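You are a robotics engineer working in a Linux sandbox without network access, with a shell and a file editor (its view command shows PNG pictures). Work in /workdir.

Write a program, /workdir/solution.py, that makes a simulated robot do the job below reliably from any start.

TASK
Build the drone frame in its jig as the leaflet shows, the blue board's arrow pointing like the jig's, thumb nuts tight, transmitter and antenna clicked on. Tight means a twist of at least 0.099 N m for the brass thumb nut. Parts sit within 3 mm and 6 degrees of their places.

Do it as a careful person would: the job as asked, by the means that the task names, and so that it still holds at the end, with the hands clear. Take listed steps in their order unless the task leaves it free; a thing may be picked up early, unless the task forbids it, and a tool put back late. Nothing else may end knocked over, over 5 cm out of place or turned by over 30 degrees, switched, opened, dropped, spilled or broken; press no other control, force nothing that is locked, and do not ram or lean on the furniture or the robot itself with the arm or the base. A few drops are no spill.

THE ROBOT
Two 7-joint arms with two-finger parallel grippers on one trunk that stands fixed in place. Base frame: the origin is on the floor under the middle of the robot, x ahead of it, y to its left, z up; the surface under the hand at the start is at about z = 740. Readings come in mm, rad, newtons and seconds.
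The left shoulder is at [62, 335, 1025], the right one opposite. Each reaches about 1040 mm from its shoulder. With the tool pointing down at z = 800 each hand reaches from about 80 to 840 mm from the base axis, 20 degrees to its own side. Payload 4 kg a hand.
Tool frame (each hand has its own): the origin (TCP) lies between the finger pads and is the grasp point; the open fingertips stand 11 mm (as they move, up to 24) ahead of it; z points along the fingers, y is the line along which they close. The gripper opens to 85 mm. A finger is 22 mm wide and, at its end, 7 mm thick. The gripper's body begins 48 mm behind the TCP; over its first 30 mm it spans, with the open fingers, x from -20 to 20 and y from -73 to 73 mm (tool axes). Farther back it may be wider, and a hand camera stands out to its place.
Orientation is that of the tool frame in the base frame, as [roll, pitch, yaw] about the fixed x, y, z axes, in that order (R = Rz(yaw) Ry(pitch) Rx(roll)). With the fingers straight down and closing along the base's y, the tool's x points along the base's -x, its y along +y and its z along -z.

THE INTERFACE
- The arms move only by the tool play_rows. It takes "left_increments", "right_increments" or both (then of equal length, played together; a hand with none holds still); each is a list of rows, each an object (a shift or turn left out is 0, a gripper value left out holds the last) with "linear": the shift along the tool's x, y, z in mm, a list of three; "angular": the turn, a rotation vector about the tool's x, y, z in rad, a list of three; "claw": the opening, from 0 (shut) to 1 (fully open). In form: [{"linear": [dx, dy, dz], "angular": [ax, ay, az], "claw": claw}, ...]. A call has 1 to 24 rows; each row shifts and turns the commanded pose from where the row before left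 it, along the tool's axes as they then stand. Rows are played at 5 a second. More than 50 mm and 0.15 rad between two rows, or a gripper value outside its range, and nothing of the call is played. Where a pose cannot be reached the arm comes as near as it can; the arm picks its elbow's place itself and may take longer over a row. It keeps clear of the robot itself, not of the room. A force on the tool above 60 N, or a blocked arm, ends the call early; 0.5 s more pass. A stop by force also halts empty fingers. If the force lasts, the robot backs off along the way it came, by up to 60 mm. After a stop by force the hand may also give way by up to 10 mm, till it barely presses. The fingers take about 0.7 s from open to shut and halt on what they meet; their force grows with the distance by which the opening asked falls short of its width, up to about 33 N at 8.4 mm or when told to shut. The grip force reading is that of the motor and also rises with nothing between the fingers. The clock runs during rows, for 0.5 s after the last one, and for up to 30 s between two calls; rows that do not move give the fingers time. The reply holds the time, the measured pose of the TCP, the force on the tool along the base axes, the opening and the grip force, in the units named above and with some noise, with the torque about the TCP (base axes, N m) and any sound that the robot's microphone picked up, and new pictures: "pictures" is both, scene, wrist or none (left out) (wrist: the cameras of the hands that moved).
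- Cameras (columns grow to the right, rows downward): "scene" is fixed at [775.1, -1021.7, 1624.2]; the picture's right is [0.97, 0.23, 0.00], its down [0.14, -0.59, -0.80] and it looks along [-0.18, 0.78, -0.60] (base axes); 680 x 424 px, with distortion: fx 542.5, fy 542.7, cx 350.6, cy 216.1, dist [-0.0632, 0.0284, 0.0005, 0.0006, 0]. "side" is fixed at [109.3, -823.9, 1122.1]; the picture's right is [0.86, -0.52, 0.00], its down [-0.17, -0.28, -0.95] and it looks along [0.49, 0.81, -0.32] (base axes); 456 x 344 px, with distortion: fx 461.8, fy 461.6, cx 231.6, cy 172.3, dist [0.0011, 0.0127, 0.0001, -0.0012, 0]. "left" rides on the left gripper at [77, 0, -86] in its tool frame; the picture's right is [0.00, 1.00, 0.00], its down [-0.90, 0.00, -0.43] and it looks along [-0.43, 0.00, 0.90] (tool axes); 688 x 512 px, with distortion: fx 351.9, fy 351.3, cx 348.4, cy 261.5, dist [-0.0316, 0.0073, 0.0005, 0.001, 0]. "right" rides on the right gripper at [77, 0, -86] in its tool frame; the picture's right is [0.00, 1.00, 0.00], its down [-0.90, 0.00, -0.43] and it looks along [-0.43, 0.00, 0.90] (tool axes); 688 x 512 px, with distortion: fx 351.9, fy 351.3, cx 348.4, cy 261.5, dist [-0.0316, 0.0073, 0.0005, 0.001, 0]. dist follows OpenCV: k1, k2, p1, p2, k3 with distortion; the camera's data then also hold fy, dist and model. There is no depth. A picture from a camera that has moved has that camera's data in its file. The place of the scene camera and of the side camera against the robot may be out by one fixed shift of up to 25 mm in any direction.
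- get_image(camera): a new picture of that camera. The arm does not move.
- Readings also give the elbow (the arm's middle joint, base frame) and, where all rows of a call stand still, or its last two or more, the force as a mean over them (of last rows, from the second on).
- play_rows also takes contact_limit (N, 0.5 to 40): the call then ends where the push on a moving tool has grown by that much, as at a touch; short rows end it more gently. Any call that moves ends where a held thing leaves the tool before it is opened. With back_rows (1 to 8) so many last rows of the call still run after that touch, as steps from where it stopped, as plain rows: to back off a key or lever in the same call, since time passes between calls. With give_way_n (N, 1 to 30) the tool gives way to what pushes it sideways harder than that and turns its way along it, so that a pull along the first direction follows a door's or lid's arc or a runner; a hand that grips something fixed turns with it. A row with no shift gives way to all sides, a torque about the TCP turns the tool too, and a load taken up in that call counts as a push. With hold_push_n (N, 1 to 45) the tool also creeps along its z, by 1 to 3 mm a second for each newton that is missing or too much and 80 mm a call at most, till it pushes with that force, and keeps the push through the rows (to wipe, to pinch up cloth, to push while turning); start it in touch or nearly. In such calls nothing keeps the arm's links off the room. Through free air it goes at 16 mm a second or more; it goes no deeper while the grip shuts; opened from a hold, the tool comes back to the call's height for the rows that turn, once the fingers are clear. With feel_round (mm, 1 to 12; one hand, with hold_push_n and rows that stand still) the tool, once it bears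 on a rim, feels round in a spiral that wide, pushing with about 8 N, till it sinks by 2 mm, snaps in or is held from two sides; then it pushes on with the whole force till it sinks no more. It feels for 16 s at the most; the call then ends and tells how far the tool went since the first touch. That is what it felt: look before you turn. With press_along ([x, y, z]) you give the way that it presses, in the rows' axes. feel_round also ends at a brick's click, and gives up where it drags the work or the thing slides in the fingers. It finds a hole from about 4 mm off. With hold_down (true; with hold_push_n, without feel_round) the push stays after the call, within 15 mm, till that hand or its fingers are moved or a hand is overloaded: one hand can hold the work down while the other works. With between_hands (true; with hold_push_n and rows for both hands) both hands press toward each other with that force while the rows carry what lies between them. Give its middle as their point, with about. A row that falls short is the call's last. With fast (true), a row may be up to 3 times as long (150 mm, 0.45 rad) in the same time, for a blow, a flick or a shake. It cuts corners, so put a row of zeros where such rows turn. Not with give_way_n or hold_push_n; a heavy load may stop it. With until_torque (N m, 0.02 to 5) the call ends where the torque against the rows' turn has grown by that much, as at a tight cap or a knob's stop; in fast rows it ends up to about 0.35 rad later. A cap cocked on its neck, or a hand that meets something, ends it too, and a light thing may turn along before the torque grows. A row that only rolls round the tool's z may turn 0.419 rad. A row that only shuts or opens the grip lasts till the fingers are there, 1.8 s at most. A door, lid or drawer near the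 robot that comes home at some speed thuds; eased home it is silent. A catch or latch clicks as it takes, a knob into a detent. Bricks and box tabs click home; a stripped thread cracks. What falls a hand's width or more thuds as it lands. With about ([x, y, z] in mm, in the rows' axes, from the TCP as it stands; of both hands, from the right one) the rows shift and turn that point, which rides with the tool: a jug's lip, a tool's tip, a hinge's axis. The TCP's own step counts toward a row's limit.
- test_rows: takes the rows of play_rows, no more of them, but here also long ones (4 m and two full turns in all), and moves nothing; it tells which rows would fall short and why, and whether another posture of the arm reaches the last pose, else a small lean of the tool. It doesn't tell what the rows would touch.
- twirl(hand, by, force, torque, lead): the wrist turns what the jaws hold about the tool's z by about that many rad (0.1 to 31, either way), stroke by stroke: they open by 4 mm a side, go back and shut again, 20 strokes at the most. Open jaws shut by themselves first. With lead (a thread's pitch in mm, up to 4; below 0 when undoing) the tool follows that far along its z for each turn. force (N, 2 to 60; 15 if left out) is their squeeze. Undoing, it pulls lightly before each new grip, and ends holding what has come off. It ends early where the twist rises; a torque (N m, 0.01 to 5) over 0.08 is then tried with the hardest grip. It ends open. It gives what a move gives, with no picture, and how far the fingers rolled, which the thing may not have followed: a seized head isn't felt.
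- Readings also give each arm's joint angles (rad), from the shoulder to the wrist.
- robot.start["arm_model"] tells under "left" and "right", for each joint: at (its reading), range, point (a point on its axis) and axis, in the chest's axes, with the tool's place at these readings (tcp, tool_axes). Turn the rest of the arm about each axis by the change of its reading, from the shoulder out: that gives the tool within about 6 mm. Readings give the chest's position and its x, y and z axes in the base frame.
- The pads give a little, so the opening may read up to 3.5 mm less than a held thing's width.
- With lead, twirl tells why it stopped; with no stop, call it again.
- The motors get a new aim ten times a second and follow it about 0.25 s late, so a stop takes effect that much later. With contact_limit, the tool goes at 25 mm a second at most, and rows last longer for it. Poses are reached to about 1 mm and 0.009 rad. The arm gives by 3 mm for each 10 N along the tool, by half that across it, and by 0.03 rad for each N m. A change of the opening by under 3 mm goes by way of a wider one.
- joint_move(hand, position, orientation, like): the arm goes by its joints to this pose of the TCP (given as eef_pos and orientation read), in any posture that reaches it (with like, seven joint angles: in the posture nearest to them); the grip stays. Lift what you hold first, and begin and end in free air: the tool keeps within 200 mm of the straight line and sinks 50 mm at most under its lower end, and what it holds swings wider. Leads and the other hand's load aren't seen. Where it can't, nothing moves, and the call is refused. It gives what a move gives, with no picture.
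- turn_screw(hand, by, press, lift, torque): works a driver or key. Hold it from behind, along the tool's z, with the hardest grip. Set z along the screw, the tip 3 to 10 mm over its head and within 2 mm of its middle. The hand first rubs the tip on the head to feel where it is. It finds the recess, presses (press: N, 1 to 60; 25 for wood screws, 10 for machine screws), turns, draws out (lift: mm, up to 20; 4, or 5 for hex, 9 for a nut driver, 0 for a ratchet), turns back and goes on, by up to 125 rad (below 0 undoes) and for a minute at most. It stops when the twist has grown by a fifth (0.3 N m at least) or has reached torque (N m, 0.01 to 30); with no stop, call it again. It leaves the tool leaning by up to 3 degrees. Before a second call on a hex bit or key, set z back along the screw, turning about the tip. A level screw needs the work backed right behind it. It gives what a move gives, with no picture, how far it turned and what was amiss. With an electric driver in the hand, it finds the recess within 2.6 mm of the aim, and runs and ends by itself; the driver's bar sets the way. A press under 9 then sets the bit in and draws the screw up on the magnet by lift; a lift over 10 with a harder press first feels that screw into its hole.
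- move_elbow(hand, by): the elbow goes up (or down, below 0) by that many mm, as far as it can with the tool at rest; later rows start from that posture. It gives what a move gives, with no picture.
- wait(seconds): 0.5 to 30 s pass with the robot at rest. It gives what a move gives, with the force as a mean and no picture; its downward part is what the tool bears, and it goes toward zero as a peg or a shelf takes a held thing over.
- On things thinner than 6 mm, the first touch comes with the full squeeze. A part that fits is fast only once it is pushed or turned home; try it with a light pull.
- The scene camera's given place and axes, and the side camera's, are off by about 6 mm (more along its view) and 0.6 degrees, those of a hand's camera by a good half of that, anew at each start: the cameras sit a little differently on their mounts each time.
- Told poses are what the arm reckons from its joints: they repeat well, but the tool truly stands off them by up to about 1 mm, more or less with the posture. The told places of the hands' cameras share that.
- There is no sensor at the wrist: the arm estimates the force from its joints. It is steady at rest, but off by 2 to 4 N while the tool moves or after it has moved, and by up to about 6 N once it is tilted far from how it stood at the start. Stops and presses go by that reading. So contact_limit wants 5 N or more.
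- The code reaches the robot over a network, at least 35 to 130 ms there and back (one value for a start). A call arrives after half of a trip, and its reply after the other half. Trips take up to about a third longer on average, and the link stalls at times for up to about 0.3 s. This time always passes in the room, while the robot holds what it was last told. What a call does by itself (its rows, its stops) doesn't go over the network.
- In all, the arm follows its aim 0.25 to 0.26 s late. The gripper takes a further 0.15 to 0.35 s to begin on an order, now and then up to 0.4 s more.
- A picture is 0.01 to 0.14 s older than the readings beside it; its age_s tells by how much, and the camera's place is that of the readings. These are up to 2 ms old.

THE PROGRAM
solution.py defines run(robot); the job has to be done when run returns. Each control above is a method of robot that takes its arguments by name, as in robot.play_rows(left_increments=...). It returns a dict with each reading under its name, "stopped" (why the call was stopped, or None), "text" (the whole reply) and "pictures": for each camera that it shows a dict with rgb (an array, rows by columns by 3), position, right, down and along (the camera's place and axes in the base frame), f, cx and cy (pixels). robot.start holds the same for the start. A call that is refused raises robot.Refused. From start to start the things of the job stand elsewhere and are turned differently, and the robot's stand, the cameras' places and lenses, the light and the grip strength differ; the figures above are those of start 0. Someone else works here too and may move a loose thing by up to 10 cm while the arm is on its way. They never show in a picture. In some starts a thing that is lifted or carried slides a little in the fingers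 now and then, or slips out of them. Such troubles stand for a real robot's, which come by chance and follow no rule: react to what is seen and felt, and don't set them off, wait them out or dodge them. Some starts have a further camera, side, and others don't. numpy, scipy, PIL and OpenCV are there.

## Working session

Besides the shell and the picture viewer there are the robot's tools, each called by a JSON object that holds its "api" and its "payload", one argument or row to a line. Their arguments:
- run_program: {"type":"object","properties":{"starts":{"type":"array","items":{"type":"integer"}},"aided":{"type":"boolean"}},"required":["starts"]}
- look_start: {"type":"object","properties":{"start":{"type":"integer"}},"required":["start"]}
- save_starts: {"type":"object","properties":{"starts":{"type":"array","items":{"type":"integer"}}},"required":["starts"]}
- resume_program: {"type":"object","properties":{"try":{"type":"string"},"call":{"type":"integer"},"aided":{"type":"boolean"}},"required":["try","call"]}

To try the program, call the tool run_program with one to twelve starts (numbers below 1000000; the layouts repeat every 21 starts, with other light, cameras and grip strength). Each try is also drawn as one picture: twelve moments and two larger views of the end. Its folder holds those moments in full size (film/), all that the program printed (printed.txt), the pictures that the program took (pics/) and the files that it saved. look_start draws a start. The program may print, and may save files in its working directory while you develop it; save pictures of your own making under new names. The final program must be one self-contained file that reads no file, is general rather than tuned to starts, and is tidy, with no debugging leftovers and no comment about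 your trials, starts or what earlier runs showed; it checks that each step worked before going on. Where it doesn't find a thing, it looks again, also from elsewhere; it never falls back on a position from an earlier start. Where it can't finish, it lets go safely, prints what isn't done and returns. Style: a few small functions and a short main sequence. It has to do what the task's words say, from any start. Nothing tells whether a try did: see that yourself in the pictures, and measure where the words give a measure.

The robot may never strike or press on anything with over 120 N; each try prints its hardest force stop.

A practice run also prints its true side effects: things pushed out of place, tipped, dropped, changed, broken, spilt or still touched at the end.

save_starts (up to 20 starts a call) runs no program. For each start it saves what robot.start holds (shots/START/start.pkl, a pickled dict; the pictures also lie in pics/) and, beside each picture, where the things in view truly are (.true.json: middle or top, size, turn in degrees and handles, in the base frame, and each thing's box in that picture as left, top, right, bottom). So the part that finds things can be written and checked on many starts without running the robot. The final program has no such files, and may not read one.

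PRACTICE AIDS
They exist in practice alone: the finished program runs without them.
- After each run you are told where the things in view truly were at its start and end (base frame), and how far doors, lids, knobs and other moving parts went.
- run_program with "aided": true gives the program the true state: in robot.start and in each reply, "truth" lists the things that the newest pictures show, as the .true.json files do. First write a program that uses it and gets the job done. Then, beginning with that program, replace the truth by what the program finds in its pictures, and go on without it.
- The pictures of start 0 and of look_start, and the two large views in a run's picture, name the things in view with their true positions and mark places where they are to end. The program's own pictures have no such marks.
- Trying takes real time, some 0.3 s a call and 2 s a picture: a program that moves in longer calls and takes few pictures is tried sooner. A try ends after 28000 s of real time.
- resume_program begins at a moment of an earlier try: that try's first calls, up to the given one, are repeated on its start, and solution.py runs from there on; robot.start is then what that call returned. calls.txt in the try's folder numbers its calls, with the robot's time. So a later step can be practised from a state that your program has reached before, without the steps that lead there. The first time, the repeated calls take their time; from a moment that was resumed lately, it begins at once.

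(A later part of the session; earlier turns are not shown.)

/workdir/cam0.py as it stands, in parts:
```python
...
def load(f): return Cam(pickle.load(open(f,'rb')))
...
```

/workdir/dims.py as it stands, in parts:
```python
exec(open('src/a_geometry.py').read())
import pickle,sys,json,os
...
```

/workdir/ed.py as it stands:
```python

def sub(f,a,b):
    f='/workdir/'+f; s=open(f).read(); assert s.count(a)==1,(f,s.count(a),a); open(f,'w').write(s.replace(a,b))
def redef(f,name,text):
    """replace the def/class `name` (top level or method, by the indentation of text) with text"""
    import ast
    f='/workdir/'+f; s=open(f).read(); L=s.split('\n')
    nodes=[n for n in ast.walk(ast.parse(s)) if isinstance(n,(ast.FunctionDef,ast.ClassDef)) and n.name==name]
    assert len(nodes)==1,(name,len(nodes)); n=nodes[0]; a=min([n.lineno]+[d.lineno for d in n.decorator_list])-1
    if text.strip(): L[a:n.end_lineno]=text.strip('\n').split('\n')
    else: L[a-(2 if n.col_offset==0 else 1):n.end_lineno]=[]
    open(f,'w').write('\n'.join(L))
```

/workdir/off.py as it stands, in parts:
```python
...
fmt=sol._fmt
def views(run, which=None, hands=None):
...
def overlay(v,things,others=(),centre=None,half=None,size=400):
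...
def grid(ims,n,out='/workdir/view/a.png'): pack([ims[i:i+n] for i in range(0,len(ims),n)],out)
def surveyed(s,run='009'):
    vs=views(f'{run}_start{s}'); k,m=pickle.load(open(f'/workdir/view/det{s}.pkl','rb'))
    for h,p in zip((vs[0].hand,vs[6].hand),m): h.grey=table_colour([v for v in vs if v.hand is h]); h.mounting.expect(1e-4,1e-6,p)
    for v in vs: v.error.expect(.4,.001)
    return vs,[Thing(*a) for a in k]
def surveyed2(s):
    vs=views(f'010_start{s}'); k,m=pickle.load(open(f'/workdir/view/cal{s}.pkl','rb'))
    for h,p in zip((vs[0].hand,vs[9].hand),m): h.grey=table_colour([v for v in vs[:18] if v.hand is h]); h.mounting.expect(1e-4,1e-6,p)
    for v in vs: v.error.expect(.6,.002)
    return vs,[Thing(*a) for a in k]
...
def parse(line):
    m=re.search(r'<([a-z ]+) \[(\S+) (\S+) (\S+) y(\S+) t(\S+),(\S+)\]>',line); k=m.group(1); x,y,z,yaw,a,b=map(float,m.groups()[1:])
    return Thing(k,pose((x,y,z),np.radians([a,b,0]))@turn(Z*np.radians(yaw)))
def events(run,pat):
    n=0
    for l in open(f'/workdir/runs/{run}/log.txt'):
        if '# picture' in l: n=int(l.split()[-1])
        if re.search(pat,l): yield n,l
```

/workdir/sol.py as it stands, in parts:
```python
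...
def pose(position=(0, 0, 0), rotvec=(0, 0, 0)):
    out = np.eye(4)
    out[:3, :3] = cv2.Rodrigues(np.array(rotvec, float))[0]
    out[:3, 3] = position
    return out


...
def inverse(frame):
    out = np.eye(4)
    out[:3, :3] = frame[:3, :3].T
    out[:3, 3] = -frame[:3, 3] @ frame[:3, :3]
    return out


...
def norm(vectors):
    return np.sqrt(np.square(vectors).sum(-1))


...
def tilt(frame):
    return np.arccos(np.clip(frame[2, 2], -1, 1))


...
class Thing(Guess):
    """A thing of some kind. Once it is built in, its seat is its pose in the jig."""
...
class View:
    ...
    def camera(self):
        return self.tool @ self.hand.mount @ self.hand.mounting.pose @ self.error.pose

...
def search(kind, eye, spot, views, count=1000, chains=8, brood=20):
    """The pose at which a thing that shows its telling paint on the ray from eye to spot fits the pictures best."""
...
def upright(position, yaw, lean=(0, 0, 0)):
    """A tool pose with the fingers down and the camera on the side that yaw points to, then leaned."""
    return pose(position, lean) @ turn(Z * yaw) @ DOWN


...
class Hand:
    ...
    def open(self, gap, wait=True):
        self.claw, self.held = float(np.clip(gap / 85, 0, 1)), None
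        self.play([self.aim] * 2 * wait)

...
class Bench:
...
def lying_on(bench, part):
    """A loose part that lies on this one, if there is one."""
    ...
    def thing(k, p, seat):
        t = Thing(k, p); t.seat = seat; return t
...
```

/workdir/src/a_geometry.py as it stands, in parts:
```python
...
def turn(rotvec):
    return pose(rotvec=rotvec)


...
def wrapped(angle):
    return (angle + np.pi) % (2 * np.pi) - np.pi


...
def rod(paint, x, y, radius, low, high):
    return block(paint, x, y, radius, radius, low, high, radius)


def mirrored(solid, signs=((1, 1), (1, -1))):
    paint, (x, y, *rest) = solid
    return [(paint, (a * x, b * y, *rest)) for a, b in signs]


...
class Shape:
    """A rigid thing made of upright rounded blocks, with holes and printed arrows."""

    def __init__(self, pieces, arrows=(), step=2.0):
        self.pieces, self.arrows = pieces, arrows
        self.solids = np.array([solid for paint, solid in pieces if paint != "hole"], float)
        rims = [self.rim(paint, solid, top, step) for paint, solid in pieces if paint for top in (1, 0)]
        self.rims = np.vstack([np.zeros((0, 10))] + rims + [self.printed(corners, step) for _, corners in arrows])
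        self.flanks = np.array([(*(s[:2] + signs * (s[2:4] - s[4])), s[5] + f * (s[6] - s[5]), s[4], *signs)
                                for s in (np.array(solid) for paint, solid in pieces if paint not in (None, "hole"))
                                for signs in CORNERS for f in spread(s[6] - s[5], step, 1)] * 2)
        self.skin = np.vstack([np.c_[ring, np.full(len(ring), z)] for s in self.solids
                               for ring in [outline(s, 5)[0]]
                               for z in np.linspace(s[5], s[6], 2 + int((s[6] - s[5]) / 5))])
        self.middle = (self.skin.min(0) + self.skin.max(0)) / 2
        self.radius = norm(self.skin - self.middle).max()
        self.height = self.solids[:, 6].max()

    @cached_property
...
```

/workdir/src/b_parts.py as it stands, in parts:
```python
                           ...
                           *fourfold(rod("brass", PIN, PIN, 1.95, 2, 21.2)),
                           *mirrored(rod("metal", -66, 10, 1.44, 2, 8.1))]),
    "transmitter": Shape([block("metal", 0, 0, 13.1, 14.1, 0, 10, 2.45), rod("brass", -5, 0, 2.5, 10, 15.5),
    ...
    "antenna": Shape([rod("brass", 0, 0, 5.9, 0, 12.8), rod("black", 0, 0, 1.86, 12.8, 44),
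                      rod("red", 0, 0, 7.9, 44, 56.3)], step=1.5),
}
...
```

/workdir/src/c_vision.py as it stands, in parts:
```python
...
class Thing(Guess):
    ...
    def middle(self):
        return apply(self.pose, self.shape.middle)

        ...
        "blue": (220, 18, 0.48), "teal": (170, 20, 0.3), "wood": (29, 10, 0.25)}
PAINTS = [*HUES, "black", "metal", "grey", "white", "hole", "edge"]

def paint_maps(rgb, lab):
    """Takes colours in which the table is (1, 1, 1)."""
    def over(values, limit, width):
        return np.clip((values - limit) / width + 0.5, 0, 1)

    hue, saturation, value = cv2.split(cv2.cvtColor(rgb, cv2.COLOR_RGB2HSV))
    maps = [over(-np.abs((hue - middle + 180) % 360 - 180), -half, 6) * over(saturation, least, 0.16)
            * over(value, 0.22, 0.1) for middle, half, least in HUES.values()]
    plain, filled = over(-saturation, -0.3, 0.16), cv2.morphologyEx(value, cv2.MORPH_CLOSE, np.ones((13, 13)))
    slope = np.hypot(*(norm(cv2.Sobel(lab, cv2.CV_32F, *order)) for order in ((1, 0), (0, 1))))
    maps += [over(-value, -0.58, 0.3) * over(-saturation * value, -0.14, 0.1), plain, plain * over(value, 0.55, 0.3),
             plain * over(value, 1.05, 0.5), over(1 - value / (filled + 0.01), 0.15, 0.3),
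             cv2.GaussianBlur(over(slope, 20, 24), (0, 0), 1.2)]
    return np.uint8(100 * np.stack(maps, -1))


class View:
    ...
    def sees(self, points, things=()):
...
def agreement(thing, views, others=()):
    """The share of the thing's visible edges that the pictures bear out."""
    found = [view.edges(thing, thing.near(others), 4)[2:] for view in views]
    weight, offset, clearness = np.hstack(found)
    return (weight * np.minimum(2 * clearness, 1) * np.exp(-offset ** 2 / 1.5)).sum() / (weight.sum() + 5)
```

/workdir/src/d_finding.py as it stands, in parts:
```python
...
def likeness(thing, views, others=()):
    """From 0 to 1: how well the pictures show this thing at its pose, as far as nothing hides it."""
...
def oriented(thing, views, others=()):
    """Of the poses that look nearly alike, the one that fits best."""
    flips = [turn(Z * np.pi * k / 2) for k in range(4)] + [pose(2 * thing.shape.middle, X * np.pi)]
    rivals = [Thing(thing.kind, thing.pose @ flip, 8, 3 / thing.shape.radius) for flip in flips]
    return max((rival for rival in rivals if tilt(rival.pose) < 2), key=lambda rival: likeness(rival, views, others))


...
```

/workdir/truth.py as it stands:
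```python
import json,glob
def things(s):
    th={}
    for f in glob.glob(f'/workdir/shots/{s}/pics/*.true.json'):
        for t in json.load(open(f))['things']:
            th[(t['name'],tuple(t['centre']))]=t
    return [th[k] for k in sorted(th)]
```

View /workdir/view/a.png

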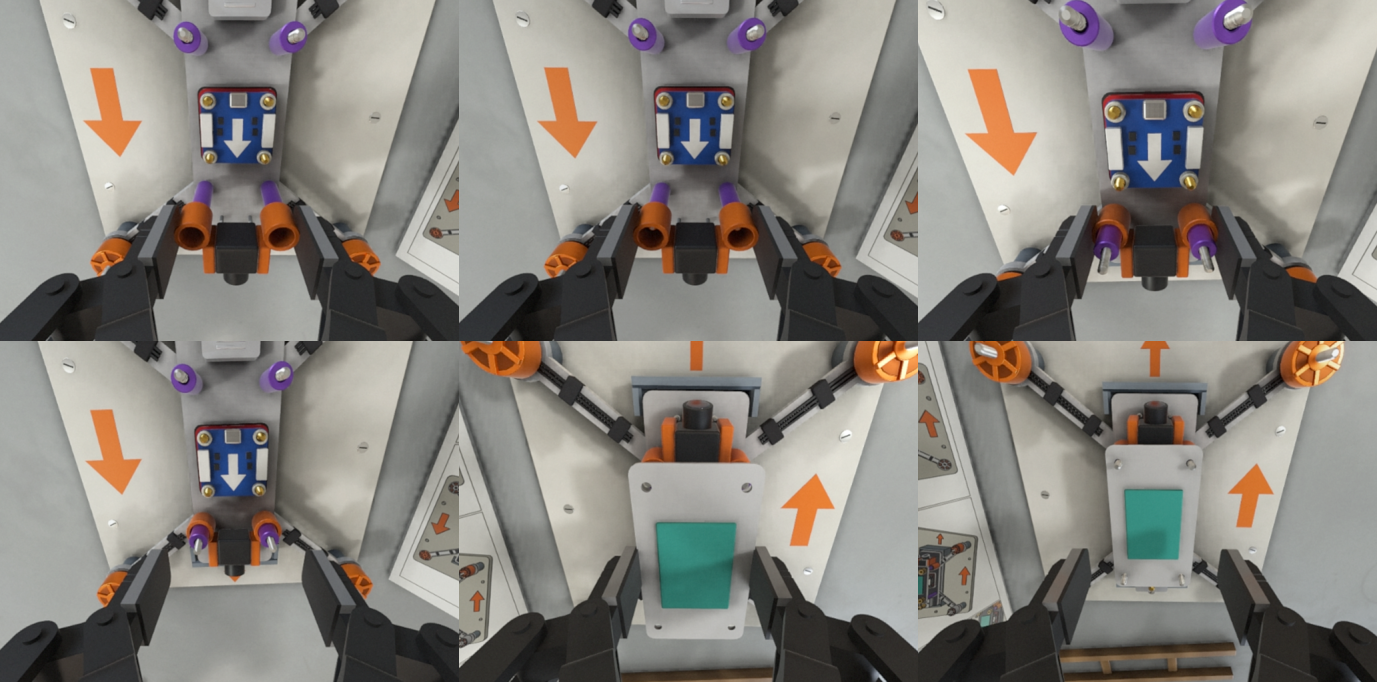

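```bash
cd /workdir && for s in 130 129 137 139; do echo == $s; G="short [a-mo-z]" W=100 ./lg 016_start$s | awk '{ $1=""; $2=""; print }' | sed 's/(.*//' | tr '\n' ';'; echo; done; V=1 W=220 ./lg 016_start139 1968 2046
```

```text
== 130
  bottom plate -0.26 ;  orange arm -0.24 ;  orange arm -0.38 ;  silver arm -0.44 ;  silver arm -0.46 ;  middle plate 0.10 ;  transmitter 0.02 ;  red board 0.96 ;  blue board 1.09 ;  spacer -1.08 ;  spacer -1.32 ;  spacer -0.26 ;  spacer -1.06 ;  camera 29.00 ;  camera -1.90 ;  top plate -0.25 ;  antenna -0.94 ;
== 129
  bottom plate -0.58 ;  orange arm 0.32 ;  orange arm -0.38 ;  silver arm -0.40 ;  silver arm -0.08 ;  middle plate -0.01 ;  transmitter 0.31 ;  red board 0.83 ;  blue board 0.63 ;  spacer 36.55 ;  spacer -1.28 ;  spacer 39.38 ;  spacer -1.48 ;  spacer -1.19 ;  spacer -0.44 ;  camera -0.45 ;  top plate 0.03 ;
== 137
  bottom plate 2.49 ;  bottom plate 1.47 ;  orange arm -0.30 ;  orange arm 0.12 ;  silver arm -0.16 ;  silver arm -0.01 ;  middle plate 0.14 ;  transmitter 0.08 ;  red board 1.31 ;  blue board 0.28 ;  spacer 36.75 ;  spacer -1.58 ;  spacer -0.94 ;  spacer 0.09 ;  spacer 37.98 ;  spacer -1.75 ;  camera 28.54 ;  camera -1.47 ;  top plate -0.11 ;  antenna -0.70 ;
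== 139
  bottom plate 0.02 ;  orange arm -0.51 ;  orange arm -0.65 ;  silver arm -0.58 ;  silver arm 46.67 ;  silver arm 0.72 ;  middle plate -0.26 ;  transmitter -0.08 ;  red board 1.30 ;  blue board 0.91 ;  spacer -0.60 ;  spacer -1.12 ;  spacer 37.62 ;  spacer -1.89 ;  spacer -0.69 ;  camera 29.31 ;  camera 1.93 ;  camera 1.34 ;  top plate 0.08 ;  antenna 3.60 ;  antenna -2.00 ;
1968.3 # picture 189
1968.3 seated nut (-0.25 -0.18 -0.77 0.01 -0.21 -0.00) 0.70
1968.3 STEP 19 antenna cpu 104
1977.9 # picture 190
1977.9 located <antenna [370.71 -260.37 737.05 y176.8 t0.0,-0.0]> 0.50 [0.51, 0.52]
1983.2 # picture 191
1983.2 located <antenna [369.34 -260.84 739.47 y176.8 t0.0,-0.0]> 0.37 [0.39, 0.42]
1988.3 . l 5 {cl: 6} [368.90 -260.50 804.60 y-71.0 l0.1,0.0] g27.5 F[1.9, -0.2, -0.6]
1989.6 grasped [-0.47, 0.0, 0.32]
1996.1 # picture 192
1996.1 held (-1.12 -0.01 5.08 0.24 0.04 -0.00) [0.41, 0.45]
1996.1 off (1.02 -0.34 -3.19 -0.26 0.31 0.17)
2001.5 # picture 193
2001.5 held (-0.05 -0.04 -0.00 0.02 0.11 0.00) [0.50, 0.46]
2001.5 off (-0.66 0.01 0.71 -0.20 0.44 0.17)
2007.8 . l 6 {cl: 8} [638.60 121.40 858.00 y-22.3 l-0.2,0.4] g15.7 F[2.6, 1.8, 1.3] TOUCH6"}
2007.8 short antenna 3.60 (0.17 0.14 -3.60 0.16 -0.15 0.21)
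2009.3 # picture 194
2012.5 . l 2 {hp: 10, fr: 3} [638.30 123.30 852.40 y-22.3 l-0.1,0.2] g15.7 F[3.0, 0.7, 2.5] stopped in row 2 (left hand): it sank and bears again, or is held from two sides; the commanded pose is now the measured one {'t
2013.5 . l 2 {cl: 8} [638.30 123.30 852.40 y-22.3 l-0.2,0.1] g15.7 F[2.8, 0.4, 1.6]
2013.5 short antenna -2.00 (0.09 -1.75 2.00 0.16 0.16 0.15)
2015.2 . l 2 {cl: 40} [638.30 123.20 852.40 y-22.3 l-0.2,0.1] g15.7 F[2.8, 0.6, 1.3]
2018.1 . l 12 {cl: 6} [638.20 123.40 858.30 y-22.3 l-0.2,0.1] g15.7 F[0.2, 0.2, -0.1]
2018.9 # picture 195
2020.1 . l 3 {cl: 8} [638.40 123.30 854.60 y-22.3 l-0.1,0.2] g15.7 F[1.3, 0.6, -0.1]
2023.1 . l 12 {cl: 15} [638.70 123.00 852.10 y-22.3 l-0.2,0.1] g15.7 F[-0.2, 1.3, 5.8]
2025.0 . l 3 {cl: 40} [638.90 122.90 852.10 y-22.3 l-0.2,0.1] g15.7 F[-1.1, 0.8, 3.3]
2027.9 . l 12 {cl: 6} [638.30 122.90 858.80 y-22.3 l-0.2,0.1] g15.7 F[0.2, 0.1, 1.0]
2028.7 # picture 196
2030.1 . l 4 {cl: 8} [638.30 123.30 853.60 y-22.3 l-0.1,0.2] g15.7 F[1.4, -0.9, 0.0]
2034.7 . l 20 {cl: 28} [639.40 122.90 852.10 y-22.3 l-0.4,-0.1] g15.7 F[-1.0, 0.9, 14.2]
2037.2 . l 6 {cl: 40} [638.70 123.00 851.90 y-22.3 l-0.2,-0.0] g15.7 F[2.6, -0.5, 1.3]
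2040.1 . l 12 {cl: 6} [638.50 123.50 857.10 y-22.3 l-0.2,0.1] g15.7 F[0.1, -1.7, 1.5]
2040.9 # picture 197
2042.1 . l 3 {cl: 8} [638.50 123.60 853.40 y-22.3 l-0.1,0.2] g15.7 F[2.1, 0.1, 0.9]
2045.2 # picture 198
2045.2 seated antenna (0.06 2.02 -0.46 0.15 0.31 0.00) 0.36
```

```bash
cd /workdir && cat t_pins.py t_det.py; ls runs | tail -30; df -h /workdir | tail -1; du -sh runs
```

```text
from off import *
P=np.array([(-66,y,z) for y in(-10,10) for z in (3,5,7.5)],float)
def rough(v,t):
    pts=apply(t,P); ok=v.sees(pts)
    if ok.sum()<3: return np.nan
    around=np.array([apply(t,P+(dx,dy,0)) for dx in(-2.5,-1.2,0,1.2,2.5) for dy in(-2.5,-1.2,0,1.2,2.5)])
    L=sample(v.lab,v.pixels(around))[...,0]
    return L.std(0)[ok].mean()
for run in ['016_start130','016_start129','016_start137','016_start139','013_start118']:
    ev=list(events(run,'located <middle'))
    for n,l in ev[:2]:
        t=parse(l); v=views(run,[n])[0]
        print(run,n,np.round([rough(v,t.pose),rough(v,t.pose@turn(Z*np.pi))],1),end='; ')
    print()
for s in [*range(105,117),118,120,121,123]:
    vs,k=surveyed2(s) if s>114 else surveyed(s)
    kn=[Thing(*a) for a in pickle.load(open(f'view/known{s}.pkl','rb'))]; t=[t for t in kn if t.kind=='middle plate'][0]
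    import truth; tr=[x for x in truth.things(s%21) if x['name']=='middle plate'][0]
    vs=sorted(vs,key=lambda v:norm(v.camera[:3,3]-t.middle))[:4]
    print(s,round(np.degrees(wrapped(np.arctan2(t.pose[1,0],t.pose[0,0])-np.radians([v for k,v in tr.items() if 'turn' in k or 'yaw' in k][0])))),[np.round([rough(v,t.pose),rough(v,t.pose@turn(Z*np.pi))],1).tolist() for v in vs])
from off import *
import sys
from truth import things
NAMES={'bottom plate':'bottom plate','middle plate':'middle plate','top plate':'top plate','orange arm':'orange motor arm','silver arm':'silver motor arm','spacer':'purple spacer','red board':'red speed controller','blue board':'blue flight controller','camera':'orange camera','nut':'brass thumb nut'}
COUNT={'orange arm':2,'silver arm':2,'spacer':4,'nut':4}
for s in map(int,sys.argv[1:]):
    vs,k=surveyed2(s) if s>114 else surveyed(s); t0=time.time(); jig=k[0]
    for h in {v.hand for v in vs}: h.edge=table_edge([v for v in vs if v.hand is h],np.sign(h.shoulder[1]))
    known=[jig,find_leaflet(jig,vs)]; out=[f"{s} {sorted(h.edge for h in {v.hand for v in vs})}"]; ims=[]
    for kind in list(MARKS)[1:]:
        cands=[]; sol.trace=lambda w,*a: cands.append(a)
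        n=COUNT.get(kind,1); f=detect(kind,n,vs,known); known+=f
        tr=[np.array(t['centre']) for t in things(s%21) if t['name']==NAMES.get(kind)]
        miss=[c for c in tr if min([norm(c-t.middle) for t in f]+[99])>(4 if s>114 else 6)]
        sc={id(a[0]):a[2] for a in cands}; false=max([a[2] for a in cands if all(norm(a[0].middle-t.middle)>t.shape.radius for t in f)]+[0])
        out.append(f"{kind[:3]} "+' '.join(f'{sc[id(t)]*100:.0f}'+(f't{np.degrees(tilt(t.pose)):.0f}' if tilt(t.pose)>.1 else '') for t in f)+f'|{false*100:.0f}'+(f' MISS {fmt(miss)} {fmt([min(f,key=lambda t:norm(t.middle-miss[0])).middle.round()] if f else [])}' if miss else '')+(' SHORT' if len(f)<n else ''))
    print('; '.join(out),f'{time.time()-t0:.0f}s',flush=True)
    pickle.dump([(t.kind,t.pose) for t in known],open(f'view/known{s}.pkl','wb'))
009_start109
009_start110
009_start111
009_start112
009_start113
009_start114
010_start115
010_start116
010_start117
010_start118
010_start120
010_start121
010_start122
010_start123
010_start124
010_start126
011_start116
011_start118
011_start121
011_start4
012_start116
012_start118
012_start4
013_start118
014_start118
015_start118
016_start129
016_start130
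016_start137
016_start139
/dev/vda        252G  3.2G   78G   4% /
1.7G	runs
```

```bash
cd /workdir && export OMP_NUM_THREADS=1 OPENBLAS_NUM_THREADS=1; cat > t_bias.py <<'E'
import re,sys,glob,numpy as np
for run in sys.argv[1:]:
    out=[]
    for l in open(glob.glob(f'/workdir/runs/*{run}')[-1]+'/log.txt'):
        m=re.search(r' \. ([lr]) .*?\[(\S+) (\S+) (\S+) y(\S+) ',l)
        if m: side,yaw=m.group(1),np.radians(float(m.group(5)))
        m=re.search(r'short ([a-z ]+) (\S+) \((\S+) (\S+)',l)
        if m and m.group(1) in('spacer','nut','camera','antenna'):
            d=-np.array([float(m.group(3)),float(m.group(4))]); x=np.array([np.cos(yaw),np.sin(yaw)]); y=np.array([np.sin(yaw),-np.cos(yaw)])
            out.append(f"{m.group(1)[:3]} {side} y{np.degrees(yaw):.0f} s{float(m.group(2)):.1f} ({d@x:.1f},{d@y:.1f})")
    print(run,'; '.join(out))
E
python t_bias.py 016_start130 016_start129 016_start137 016_start139; grep -h "feel_round" runs/016_start1{30,37}/log.txt | sed 's/.*stopped in row/SR/' | cut -c1-150 | sort | uniq -c; grep -h "feel_round" runs/016_start137/log.txt | tail -2 | cut -c1-700
```

```text
016_start130 spa r y22 s-1.1 (0.0,-0.1); spa r y22 s-1.3 (-0.2,-0.4); spa r y22 s-0.3 (-0.2,-0.5); spa r y22 s-1.1 (-1.0,0.0); cam l y-90 s29.0 (-0.2,-1.1); cam l y-91 s-1.9 (-2.3,-0.9); nut r y22 s6.6 (0.5,-0.1); nut r y23 s0.8 (-0.0,0.1); nut r y22 s3.8 (0.3,-0.0); nut r y22 s4.0 (-0.4,-0.1); nut r y22 s1.1 (-0.7,-0.4); nut r y22 s4.1 (-0.2,0.1); ant l y-23 s-0.9 (-0.5,-0.1)
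016_start129 spa r y45 s36.5 (0.1,0.4); spa r y44 s-1.3 (-1.9,0.2); spa r y45 s39.4 (0.8,0.9); spa r y45 s-1.5 (0.1,0.8); spa r y45 s-1.2 (0.1,-0.2); spa r y45 s-0.4 (0.2,-0.0); cam l y89 s-0.5 (0.5,0.0); nut r y45 s3.1 (-0.7,0.4); nut r y45 s3.0 (-1.9,0.4); nut l y-23 s3.4 (-0.4,0.5); nut r y46 s2.2 (-0.9,-0.1); nut r y46 s1.8 (-3.1,0.2); nut r y45 s1.6 (0.1,-0.4)
016_start137 spa l y-23 s36.8 (-0.3,0.0); spa l y-23 s-1.6 (-2.3,-1.1); spa r y45 s-0.9 (-0.6,-0.4); spa r y45 s0.1 (0.6,-0.2); spa r y23 s38.0 (-0.4,0.2); spa r y22 s-1.8 (-2.4,0.7); cam l y90 s28.5 (-0.2,0.8); cam l y90 s-1.5 (-0.7,-0.0); nut l y-22 s6.7 (0.3,-0.1); nut l y-22 s1.1 (-3.2,-0.6); nut l y-23 s3.4 (-0.4,-0.1); nut l y-23 s7.4 (0.6,-0.1); nut l y-23 s1.6 (-1.9,0.0); nut r y23 s6.2 (0.5,-0.3); ant l y-22 s-0.7 (-0.7,0.1)
016_start139 spa r y22 s-0.6 (0.5,0.1); spa l y-23 s-1.1 (-0.4,-0.2); spa r y45 s37.6 (-0.7,0.0); spa r y45 s-1.9 (-1.5,-0.2); spa r y23 s-0.7 (-0.1,0.6); cam l y90 s29.3 (-0.1,0.5); cam l y89 s1.9 (-0.9,0.2); cam l y88 s1.3 (-0.9,-0.3); nut r y22 s3.9 (0.1,0.1); nut r y22 s3.6 (-0.5,0.5); nut l y-23 s3.3 (-0.1,0.1); nut r y45 s4.0 (-0.1,0.1); nut r y43 s3.2 (-0.5,0.2); nut r y22 s4.5 (0.2,0.1); ant l y-22 s3.6 (-0.1,0.2); ant l y-22 s-2.0 (-0.7,-1.6)
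      1   211.0    . l 2 {'hold_push_n': 10, 'feel_round': 3} [637.10 92.40 805.70 y-93.6 l-0.2,-0.6] e(-0.38 1.39 0.83 0.96 -0.63 -2.37) g45.5 F[-0.3, -0.3, 
      1   908.6    . l 2 {'hold_push_n': 10, 'feel_round': 3} [657.50 8.60 834.80 y-21.9 l0.9,2.1] e(-3.60 1.90 -5.50 -0.24 -0.89 0.40) g14.9 F[0.4, 1.8, 9.2]
      1  1114.5    . r 2 {'hold_push_n': 10, 'feel_round': 3} [566.40 -7.20 834.10 y21.6 l0.1,0.7] e(-0.60 0.20 -2.80 0.15 -0.37 -0.23) g14.8 F[0.7, 3.2, 6.9]
      1  1230.2    . l 2 {'hold_push_n': 10, 'feel_round': 3} [614.70 93.20 833.00 y-23.2 l-0.5,-0.7] e(-2.80 1.10 -5.80 -0.44 -0.75 -0.52) g14.9 F[0.1, -0.8,
      3 SR 2 (left hand)': 'it sank and bears again, or is held from two sides; the commanded pose is now the measured one'}
      2 SR 2 (right hand)': 'it sank and bears again, or is held from two sides; the commanded pose is now the measured one'}
  908.6    . l 2 {'hold_push_n': 10, 'feel_round': 3} [657.50 8.60 834.80 y-21.9 l0.9,2.1] e(-3.60 1.90 -5.50 -0.24 -0.89 0.40) g14.9 F[0.4, 1.8, 9.2] q[0.5, 1.1, 0.1, 0.6, -0.1, 1.4, -0.1]  {'the left tool went since the first touch': [-3.7, 1.6, -5.2]}
 1230.2    . l 2 {'hold_push_n': 10, 'feel_round': 3} [614.70 93.20 833.00 y-23.2 l-0.5,-0.7] e(-2.80 1.10 -5.80 -0.44 -0.75 -0.52) g14.9 F[0.1, -0.8, 7.6] q[0.4, 0.9, 0.1, 1.2, -0.1, 1.1, 0.1]  {'the left tool went since the first touch': [-2.9, 1.2, -5.4]}
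```

```bash
cd /workdir && export OMP_NUM_THREADS=1 OPENBLAS_NUM_THREADS=1; cat > t_held.py <<'E'
import re,sys,glob,numpy as np,collections
D=collections.defaultdict(list); S=collections.defaultdict(list)
for run in sys.argv[1:]:
  for d in glob.glob(f'/workdir/runs/{run}*'):
    acc=None
    for l in open(d+'/log.txt'):
        m=re.search(r'STEP \d+ ([a-z ]+) cpu',l)
        if m: kind=m.group(1)
        if ' grasped' in l: acc=np.zeros(6); n=0
        m=re.search(r' held \((.*)\) \[(\S+), ',l)
        if m:
            acc+=np.array(m.group(1).split(),float); n+=1
            if n==2: D[kind].append(np.r_[acc,float(m.group(2))])
        m=re.search(r' seated [a-z ]+ \((.*)\) (\S+)',l)
        if m: S[kind].append(np.r_[np.array(m.group(1).split(),float),float(m.group(2))])
np.set_printoptions(precision=2,suppress=True,linewidth=200)
for k,v in D.items(): print(f'{k:13s}',len(v),np.median(v,0),np.std(v,0)[:5],'min',np.min(v,0)[6],'| seat z',np.median(S[k],0)[2].round(2),'min',np.min(S[k],0)[6])
E
python t_held.py 016; cat > t_ov.py <<'E'
from off import *
ims=[]
for run,pat in (('016_start130','located <antenna'),('016_start139','located <antenna'),('016_start129','located <antenna')):
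    ev=list(events(run,pat))
    for n,l in (ev[:2] if '129' not in run else ev[-2:]):
        t=parse(l); v=views(run,[n])[0]; ims.append(overlay(v,[t],half=14000/norm(v.camera[:3,3]-t.middle),size=420))
grid(ims,3)
E
python t_ov.py
```

```text
bottom plate  4 [-0.27 -0.03  0.77 -0.14 -0.57 -0.11  0.65] [0.92 0.3  2.71 0.06 1.03] min 0.25 | seat z -0.46 min 0.64
orange arm    8 [-0.04 -0.03  0.09 -0.07 -0.08  0.03  0.56] [0.14 0.02 0.18 0.1  0.09] min 0.47 | seat z -0.3 min 0.51
silver arm    8 [-0.01 -0.02 -0.06 -0.07 -0.03  0.03  0.57] [0.26 0.03 0.23 0.17 1.73] min 0.51 | seat z -0.46 min 0.52
middle plate  4 [-0.07  0.02  0.04  0.04 -0.05  0.04  0.61] [0.17 0.06 0.12 0.08 0.19] min 0.54 | seat z 0.0 min 0.59
transmitter   4 [ 0.03 -0.01  0.07  0.11  0.59 -0.1   0.69] [0.39 0.03 0.04 0.3  0.34] min 0.66 | seat z -0.08 min 0.65
red board     4 [-0.14 -0.03  0.03 -0.09  0.12 -0.1   0.71] [0.16 0.03 0.08 0.15 0.17] min 0.7 | seat z 1.02 min 0.7
blue board    4 [ 0.26  0.08  0.04 -0.22 -0.52 -0.14  0.57] [0.37 0.04 0.31 0.16 0.4 ] min 0.52 | seat z 0.5 min 0.65
spacer        16 [-0.68  0.01  0.05 -0.11 -0.03  0.    0.56] [0.38 0.14 0.75 0.29 0.28] min 0.35 | seat z -0.5 min 0.44
camera        4 [-0.96 -0.04  0.41  0.1  -0.66  0.07  0.61] [0.65 0.04 0.18 0.17 0.6 ] min 0.59 | seat z -0.53 min 0.45
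top plate     4 [-0.08 -0.03  0.17 -0.13 -0.12 -0.08  0.74] [0.08 0.03 0.15 0.11 0.07] min 0.74 | seat z 0.06 min 0.75
nut           16 [-0.35 -0.04  0.14 -0.04  0.82  0.    0.57] [0.6  0.04 0.74 0.09 1.02] min 0.44 | seat z -0.12 min 0.58
antenna       3 [-0.47 -0.05  0.22  0.26  0.05  0.    0.47] [0.34 0.16 2.3  0.13 0.15] min 0.46 | seat z -0.62 min 0.32
```

View /workdir/view/a.png

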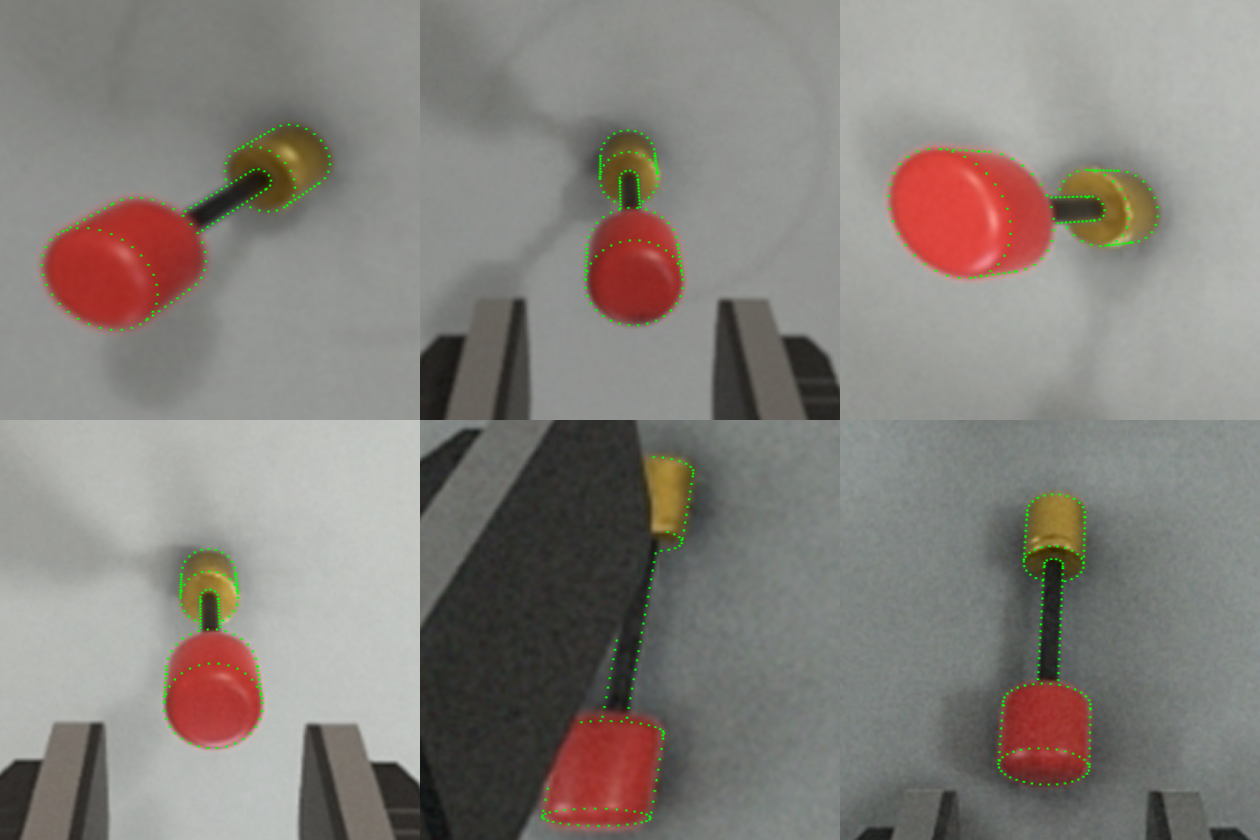

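```bash
cd /workdir && export OMP_NUM_THREADS=1 OPENBLAS_NUM_THREADS=1; cat > t_ov.py <<'E'
from off import *
def toolpose(l):
    m=re.search(r'\[(\S+) (\S+) (\S+) y(\S+) l(\S+),(\S+)\]',l); x,y,z,yaw,a,b=map(float,m.groups()); return upright((x,y,z),np.radians(yaw),np.radians([a,b,0]))
def helds(run):
    n=0; out=[]; pend=None; loc=[]
    for l in open(f'runs/{run}/log.txt'):
        if '# picture' in l: n=int(l.split()[-1])
        if ' located ' in l: t=parse(l); loc=(loc+[n])[-2:]
        if re.search(r' \. [lr] ',l): tool=toolpose(l)
        if ' grasped' in l: h=inverse(tool)@t.pose; h[1,3]=0; pend=(t,h,loc)
        if ' held (' in l and pend: out.append((*pend,n)); pend=None
    return out
if __name__=='__main__':
  ims=[]
  for kind in ('spacer','camera','nut'):
    for run in ('016_start130','016_start129','016_start137','016_start139'):
        t,h,loc,n=[x for x in helds(run) if x[0].kind==kind][0]
        v=views(run,[n])[0]; u=Thing(kind,v.tool@h); ims.append(overlay(v,[u],half={'spacer':50,'camera':105,'nut':36}[kind],size=340)); print(fmt(t))
  grid(ims,4)
E
python t_ov.py
```

```text
<spacer [528.58 -324.92 739.29 y-21.0 t0.0,0.0]>
<spacer [813.44 -209.26 739.29 y5.4 t0.0,0.0]>
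<spacer [357.93 -214.25 738.37 y-112.7 t0.0,0.0]>
<spacer [423.28 -385.99 739.77 y72.3 t0.0,0.0]>
<camera [737.44 224.99 739.54 y11.1 t0.0,0.0]>
<camera [695.37 496.33 739.95 y-171.9 t0.0,0.0]>
<camera [802.53 438.46 737.90 y-128.4 t0.0,0.0]>
<camera [454.94 -60.36 739.94 y135.2 t0.0,0.0]>
<nut [569.68 -173.93 748.28 y-31.9 t0.0,0.0]>
<nut [745.81 -131.82 739.65 y-123.7 t0.0,0.0]>
<nut [419.88 1.08 738.91 y112.5 t0.0,0.0]>
<nut [507.64 -235.86 740.12 y-145.3 t0.0,0.0]>
```

View /workdir/view/a.png

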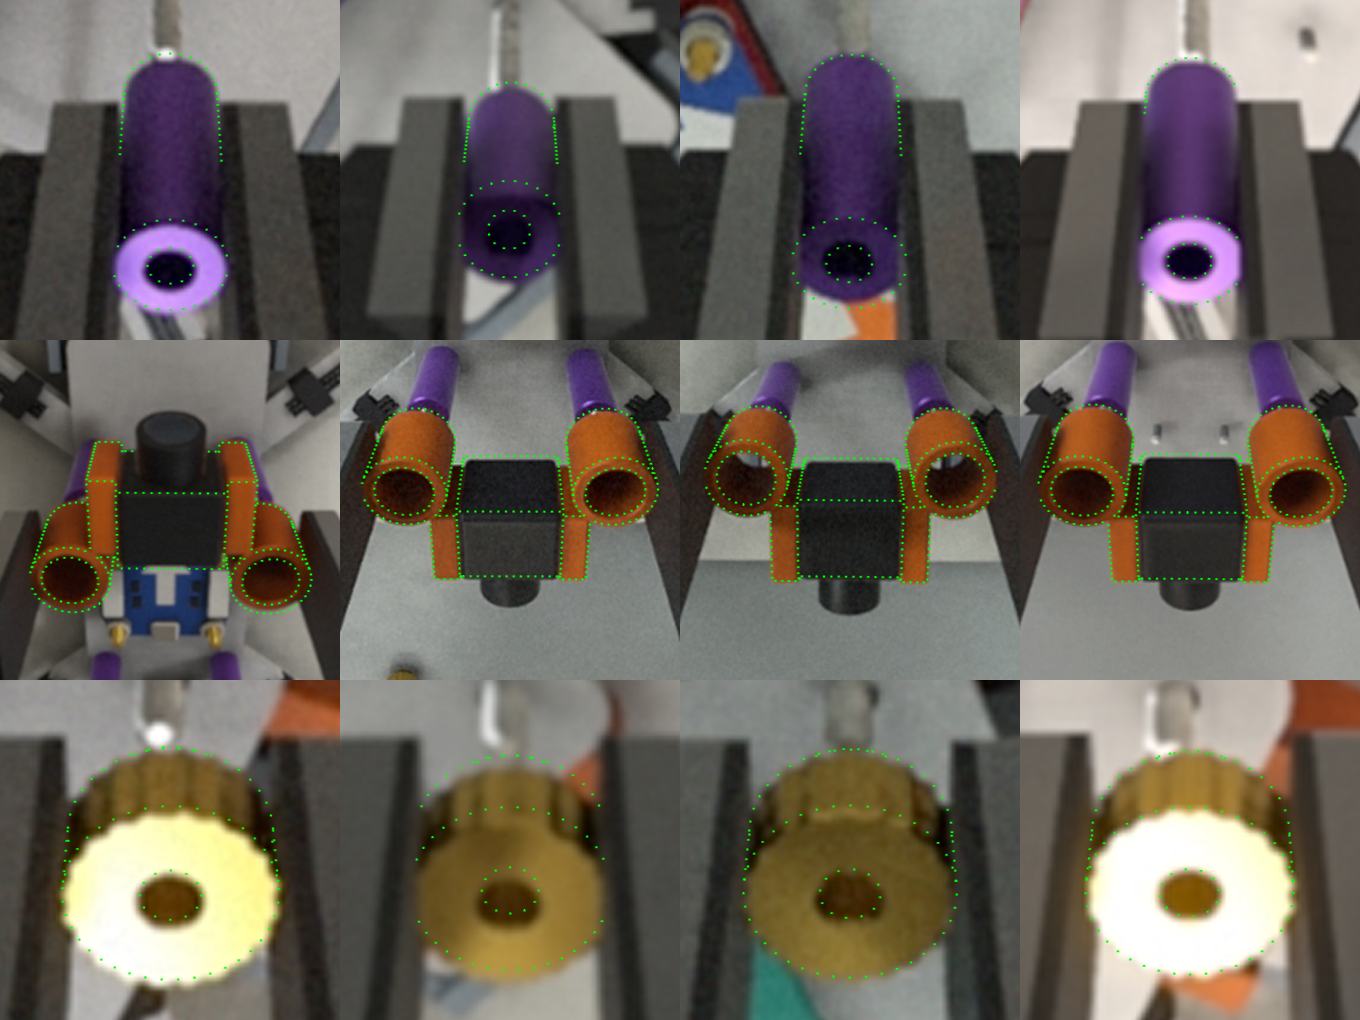

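```bash
cd /workdir && export OMP_NUM_THREADS=1 OPENBLAS_NUM_THREADS=1; cat > t_z.py <<'E'
from t_ov import *
import collections,sys
for run in sys.argv[1:]:
    D=collections.defaultdict(list)
    for t,h,loc,n in helds(run):
        if t.pose[2,3]<745 and tilt(t.pose)<.02: D[t.kind.split()[-1][:4]+views(run,[n])[0].hand.side[0]].append(round(t.pose[2,3]-740,1))
    print(run,{k:[float(x) for x in v] for k,v in D.items()})
E
python t_z.py 016_start130 016_start129 016_start137 016_start139; cat pfit.py | head -50; grep -h "pads\|calibrated" runs/016*/log.txt | cut -c1-150
```

```text
016_start130 {'platr': [-1.1], 'armr': [-0.4, -0.4, -0.1], 'arml': [-0.3], 'tranr': [-0.2], 'boarl': [-0.4], 'spacr': [-0.7, -1.0, -0.3, -0.7], 'camel': [-0.5], 'nutr': [-0.0, -0.3, 0.0], 'antel': [-1.0]}
016_start129 {'armr': [0.5], 'arml': [0.1, -0.0, 0.3], 'platl': [0.1], 'tranl': [0.4], 'boarl': [0.5], 'spacr': [-0.7, -0.7, -0.2, -0.7], 'camel': [-0.0], 'nutr': [-0.4, 1.3], 'nutl': [-0.0]}
016_start137 {'arml': [-1.5], 'armr': [-1.1, -0.9, -0.5], 'tranl': [-0.9], 'boarl': [-0.2], 'spacl': [-1.6], 'spacr': [-2.0, -0.3], 'camel': [-2.1], 'nutl': [-1.1, -0.7, -1.6], 'antel': [-1.4]}
016_start139 {'armr': [-0.2], 'arml': [0.2, 0.1], 'tranl': [0.4], 'boarl': [-0.1], 'spacr': [-0.2, -0.5, -0.2], 'spacl': [-0.6], 'camel': [-0.1], 'nutr': [0.1, 0.8], 'nutl': [-0.1], 'antel': [-0.5]}
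from off import *
import inspect
def defaults(f): return {k:float(v.default) for k,v in inspect.signature(f).parameters.items()}
def observe(v,thing,alts,reach,others=()):
    """edge residuals + derivative wrt alternative shapes"""
    eye=apply(inverse(thing.pose),v.camera[:3,3]); rows=thing.shape.edges(eye); i=np.nonzero(rows[:,9]>0)[0]
    i=i[v.sees(apply(thing.pose,rows[i,:3]+.15*rows[i,6:9]),[thing,*others])]
    points,across,weight,offset,clear=v.edges(thing,others,reach); lev=v.levers(points,across); cam=v.camera
    bycam=-np.c_[lev@cam[:3,:3],np.cross(points-cam[:3,3],lev)@cam[:3,:3]]
    byp=np.array([((a.edges(eye)[i,:3]-rows[i,:3])@thing.pose[:3,:3].T*lev).sum(1)/1e-5 for a in alts]).reshape(len(alts),len(i)).T
    byf=((v.pixels(points)-v.centre)*across).sum(1)
    return np.c_[lev,np.cross(points-thing.pose[:3,3],lev)],bycam,byp,byf,weight*clear/(1+(4*offset/reach)**2),offset
def solve(obs,models,params,free,reaches,fsig=1e-6):
    # obs: (view, thing, modelname, others)
    keys=[(m,k) for m in free for k in free[m]]
    gs=list(dict.fromkeys([g for v,t,m,o in obs for g in (t,v.error,v.hand.mounting)])); hs=list(dict.fromkeys(o[0].hand for o in obs))
    n0=len(keys)+len(hs); slot={g:n0+6*i+np.arange(6) for i,g in enumerate(gs)}; n=n0+6*len(gs)
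    for h in hs: h.df=getattr(h,'df',0.)
    for reach in reaches:
        shapes={m:models[m](**params[m]) for m in models}; alts={m:[models[m](**{**params[m],k:params[m][k]+1e-5}) for k in free.get(m,[])] for m in models}
        tr=np.r_[np.full(len(keys),1.),np.full(len(hs),fsig**-2.),np.concatenate([g.trust for g in gs])]
        H=np.diag(tr); b=tr*np.r_[np.zeros(len(keys)),[-h.df for h in hs],np.concatenate([difference(g.expected,g.pose) for g in gs])]; res={}
        for v,t,m,o in obs:
            t.shape=shapes[m]; A,C,P,F,w,off=observe(v,t,alts[m],reach,o); J=np.c_[A,C,C,P,F]
            idx=np.r_[slot[t],slot[v.error],slot[v.hand.mounting],[keys.index((m,k)) for k in free.get(m,[])],len(keys)+hs.index(v.hand)].astype(int)
            H[np.ix_(idx,idx)]+=J.T@(J*w[:,None]); b[idx]+=J.T@(w*off); res.setdefault(m,[]).extend(abs(off[w>.05]))
        st=np.linalg.solve(H,b)
        for g in gs: g.pose=nudged(g.pose,st[slot[g]])
        for i,(m,k) in enumerate(keys): params[m][k]+=st[i]
        for i,h in enumerate(hs): h.df+=st[len(keys)+i]
        for v in dict.fromkeys(o[0] for o in obs): v.focal=v.focal*(1+st[len(keys)+hs.index(v.hand)])
    print({m:round(float(np.median(r)),3) for m,r in res.items()})
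    for m in free: print(m,', '.join(f'{k}={params[m][k]:.2f}' for k in free[m]))
   55.0 calibrated <jig [588.17 99.98 740.02 y-89.9 t0.0,-0.0]> (0.73 0.62 4.10 0.01 -0.15 -0.05) 0.91
   55.0 pads (-0.21 -0.04 0.05 0.00 0.00 0.00)
   97.6 calibrated <jig [587.79 101.24 739.99 y-89.8 t0.1,-0.0]> (2.27 -0.67 -3.26 0.09 -0.23 0.07) 0.87
   97.6 pads (-0.14 -0.11 -0.58 0.00 -0.00 -0.00)
   56.9 calibrated <jig [587.89 -49.76 739.96 y-89.9 t-0.1,0.1]> (-2.44 2.53 -1.37 0.11 -0.45 -0.05) 0.87
   56.9 pads (-0.30 -0.15 0.29 0.00 0.00 0.00)
  100.0 calibrated <jig [587.69 -49.51 740.06 y-90.0 t-0.0,0.1]> (0.34 -1.87 6.22 -0.14 0.11 0.04) 0.89
  100.0 pads (-0.10 -0.38 0.37 0.00 0.00 0.00)
   56.9 calibrated <jig [637.18 50.47 740.00 y-89.9 t0.0,0.1]> (-0.22 -0.61 5.49 -0.22 -0.12 -0.32) 0.87
   56.9 pads (-0.23 -0.78 1.37 0.00 0.00 0.00)
  101.1 calibrated <jig [637.71 48.83 739.97 y-89.9 t-0.2,0.0]> (-2.75 -0.60 -5.82 0.28 -0.25 0.15) 0.89
  101.1 pads (-0.16 -0.95 1.28 0.00 0.00 0.00)
   55.7 calibrated <jig [638.30 50.29 740.11 y-90.0 t0.1,-0.1]> (-2.31 -0.34 7.10 0.07 -0.05 -0.26) 0.89
   55.7 pads (-0.25 -0.14 0.22 0.00 -0.00 -0.00)
  100.5 calibrated <jig [637.95 50.50 740.02 y-90.0 t0.0,-0.0]> (1.48 -1.09 1.83 0.12 0.16 0.09) 0.90
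  100.5 pads (-0.14 -0.20 0.14 0.00 -0.00 -0.00)
```

```bash
cd /workdir && cp -r src src_016 && cat > e1.py <<'E'
from ed import *
sub('src/a_geometry.py','''    """A rigid thing made of upright rounded blocks, with holes and printed arrows."""

    def __init__(self, pieces, arrows=(), step=2.0):
        self.pieces, self.arrows = pieces, arrows
''','''    """A rigid thing made of upright rounded blocks, with holes and printed arrows. Only a share of its rims may be sharp."""

    def __init__(self, pieces, arrows=(), step=2.0, sharp=1.0):
        self.pieces, self.arrows, self.sharp = pieces, arrows, sharp
''')
sub('src/a_geometry.py','''        self.height = self.solids[:, 6].max()
''','''        self.flip = pose(2 * self.middle * Z, X * np.pi)
''')
sub('src/b_parts.py','*mirrored(rod("metal", -66, 10, 1.44, 2, 8.1))','*mirrored(rod("faint", -66, 10, 1.44, 2, 8.1))')
sub('src/b_parts.py','rod("red", 0, 0, 7.9, 44, 56.3)], step=1.5)','rod("red", 0, 0, 7.9, 44, 56.3)], step=1.5, sharp=0.7)')
sub('src/c_vision.py','"hole", "edge"]','"hole", "edge", "faint"]')
sub('src/c_vision.py','''             cv2.GaussianBlur(over(slope, 20, 24), (0, 0), 1.2)]''','''             cv2.GaussianBlur(over(slope, 20, 24), (0, 0), 1.2), over(contrast, 2.8, 4)]''')
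sub('src/c_vision.py','''    maps += [over(-value''','''    mean, square = (cv2.GaussianBlur(lab[..., 0] ** power, (0, 0), 3) for power in (1, 2))
    contrast = np.sqrt(np.abs(square - mean ** 2))
    maps += [over(-value''')
sub('src/c_vision.py','.sum() / (weight.sum() + 5)','.sum() / (thing.shape.sharp * weight.sum() + 5)')
sub('src/d_finding.py','[pose(2 * thing.shape.middle, X * np.pi)]','[thing.shape.flip]')
E
python e1.py; grep -n "\.height" src/*.py; export OMP_NUM_THREADS=1 OPENBLAS_NUM_THREADS=1; python build.py; cat > t_pins.py <<'E'
from off import *
def both(t,vs): return [round(float(likeness(Thing(t.kind,t.pose@turn(Z*a)),vs)),2) for a in (0,np.pi)]
for run in ['016_start130','016_start129','016_start137','016_start139','013_start118']:
    for n,l in list(events(run,'located <middle'))[:2]:
        print(run,n,both(parse(l),views(run,[n])),end='; ')
    print()
import truth
for s in [*range(105,117),118,120,121,123]:
    vs,k=surveyed2(s) if s>114 else surveyed(s)
    kn=[Thing(*a) for a in pickle.load(open(f'view/known{s}.pkl','rb'))]; t=[t for t in kn if t.kind=='middle plate'][0]
    tr=[x for x in truth.things(s%21) if x['name']=='middle plate'][0]
    vs=sorted([v for v in vs if v.sees(t.middle[None])[0]],key=lambda v:norm(v.camera[:3,3]-t.middle))[:3]
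    o=[x for x in kn if x is not t]; b=types.SimpleNamespace(loose=kn[2:])
    print(s,round(np.degrees(wrapped(np.arctan2(t.pose[1,0],t.pose[0,0])-np.radians([v for k,v in tr.items() if 'turn' in k or 'yaw' in k][0])))),both(t,vs),[round(float(likeness(Thing(t.kind,t.pose@turn(Z*a)),vs,o)),2) for a in (0,np.pi)],[(p.kind,lying_on(b,p).kind) for p in kn[2:] if lying_on(b,p)])
E
python t_pins.py
```

```text
1319 lines
016_start130 50 [0.71, 0.29]; 016_start130 51 [0.73, 0.33]; 
016_start129 64 [0.59, 0.29]; 016_start129 65 [0.65, 0.26]; 
016_start137 53 [0.66, 0.5]; 016_start137 54 [0.61, 0.27]; 
016_start139 63 [0.6, 0.66]; 016_start139 64 [0.26, 0.59]; 
013_start118 1 [0.63, 0.68]; 013_start118 2 [0.28, 0.67]; 
105 0 [0.59, 0.56] [0.59, 0.56] []
106 0 [0.47, 0.23] [0.48, 0.23] [('top plate', 'middle plate')]
107 -180 [0.25, 0.52] [0.25, 0.52] [('top plate', 'middle plate')]
108 0 [0.61, 0.2] [0.61, 0.2] []
109 0 [0.6, 0.22] [0.6, 0.22] []
110 0 [0.35, 0.18] [0.42, 0.21] []
111 0 [0.61, 0.22] [0.61, 0.22] []
112 0 [0.39, 0.2] [0.4, 0.2] [('top plate', 'middle plate')]
113 0 [0.63, 0.22] [0.63, 0.22] [('top plate', 'middle plate')]
114 0 [0.5, 0.29] [0.5, 0.29] [('top plate', 'middle plate')]
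115 0 [0.54, 0.19] [0.54, 0.19] [('top plate', 'middle plate')]
116 0 [0.47, 0.18] [0.47, 0.18] []
118 0 [0.6, 0.2] [0.6, 0.2] []
120 0 [0.53, 0.19] [0.53, 0.19] []
121 0 [0.6, 0.17] [0.6, 0.17] [('top plate', 'middle plate')]
123 0 [0.31, 0.31] [0.31, 0.31] [('top plate', 'middle plate')]
```

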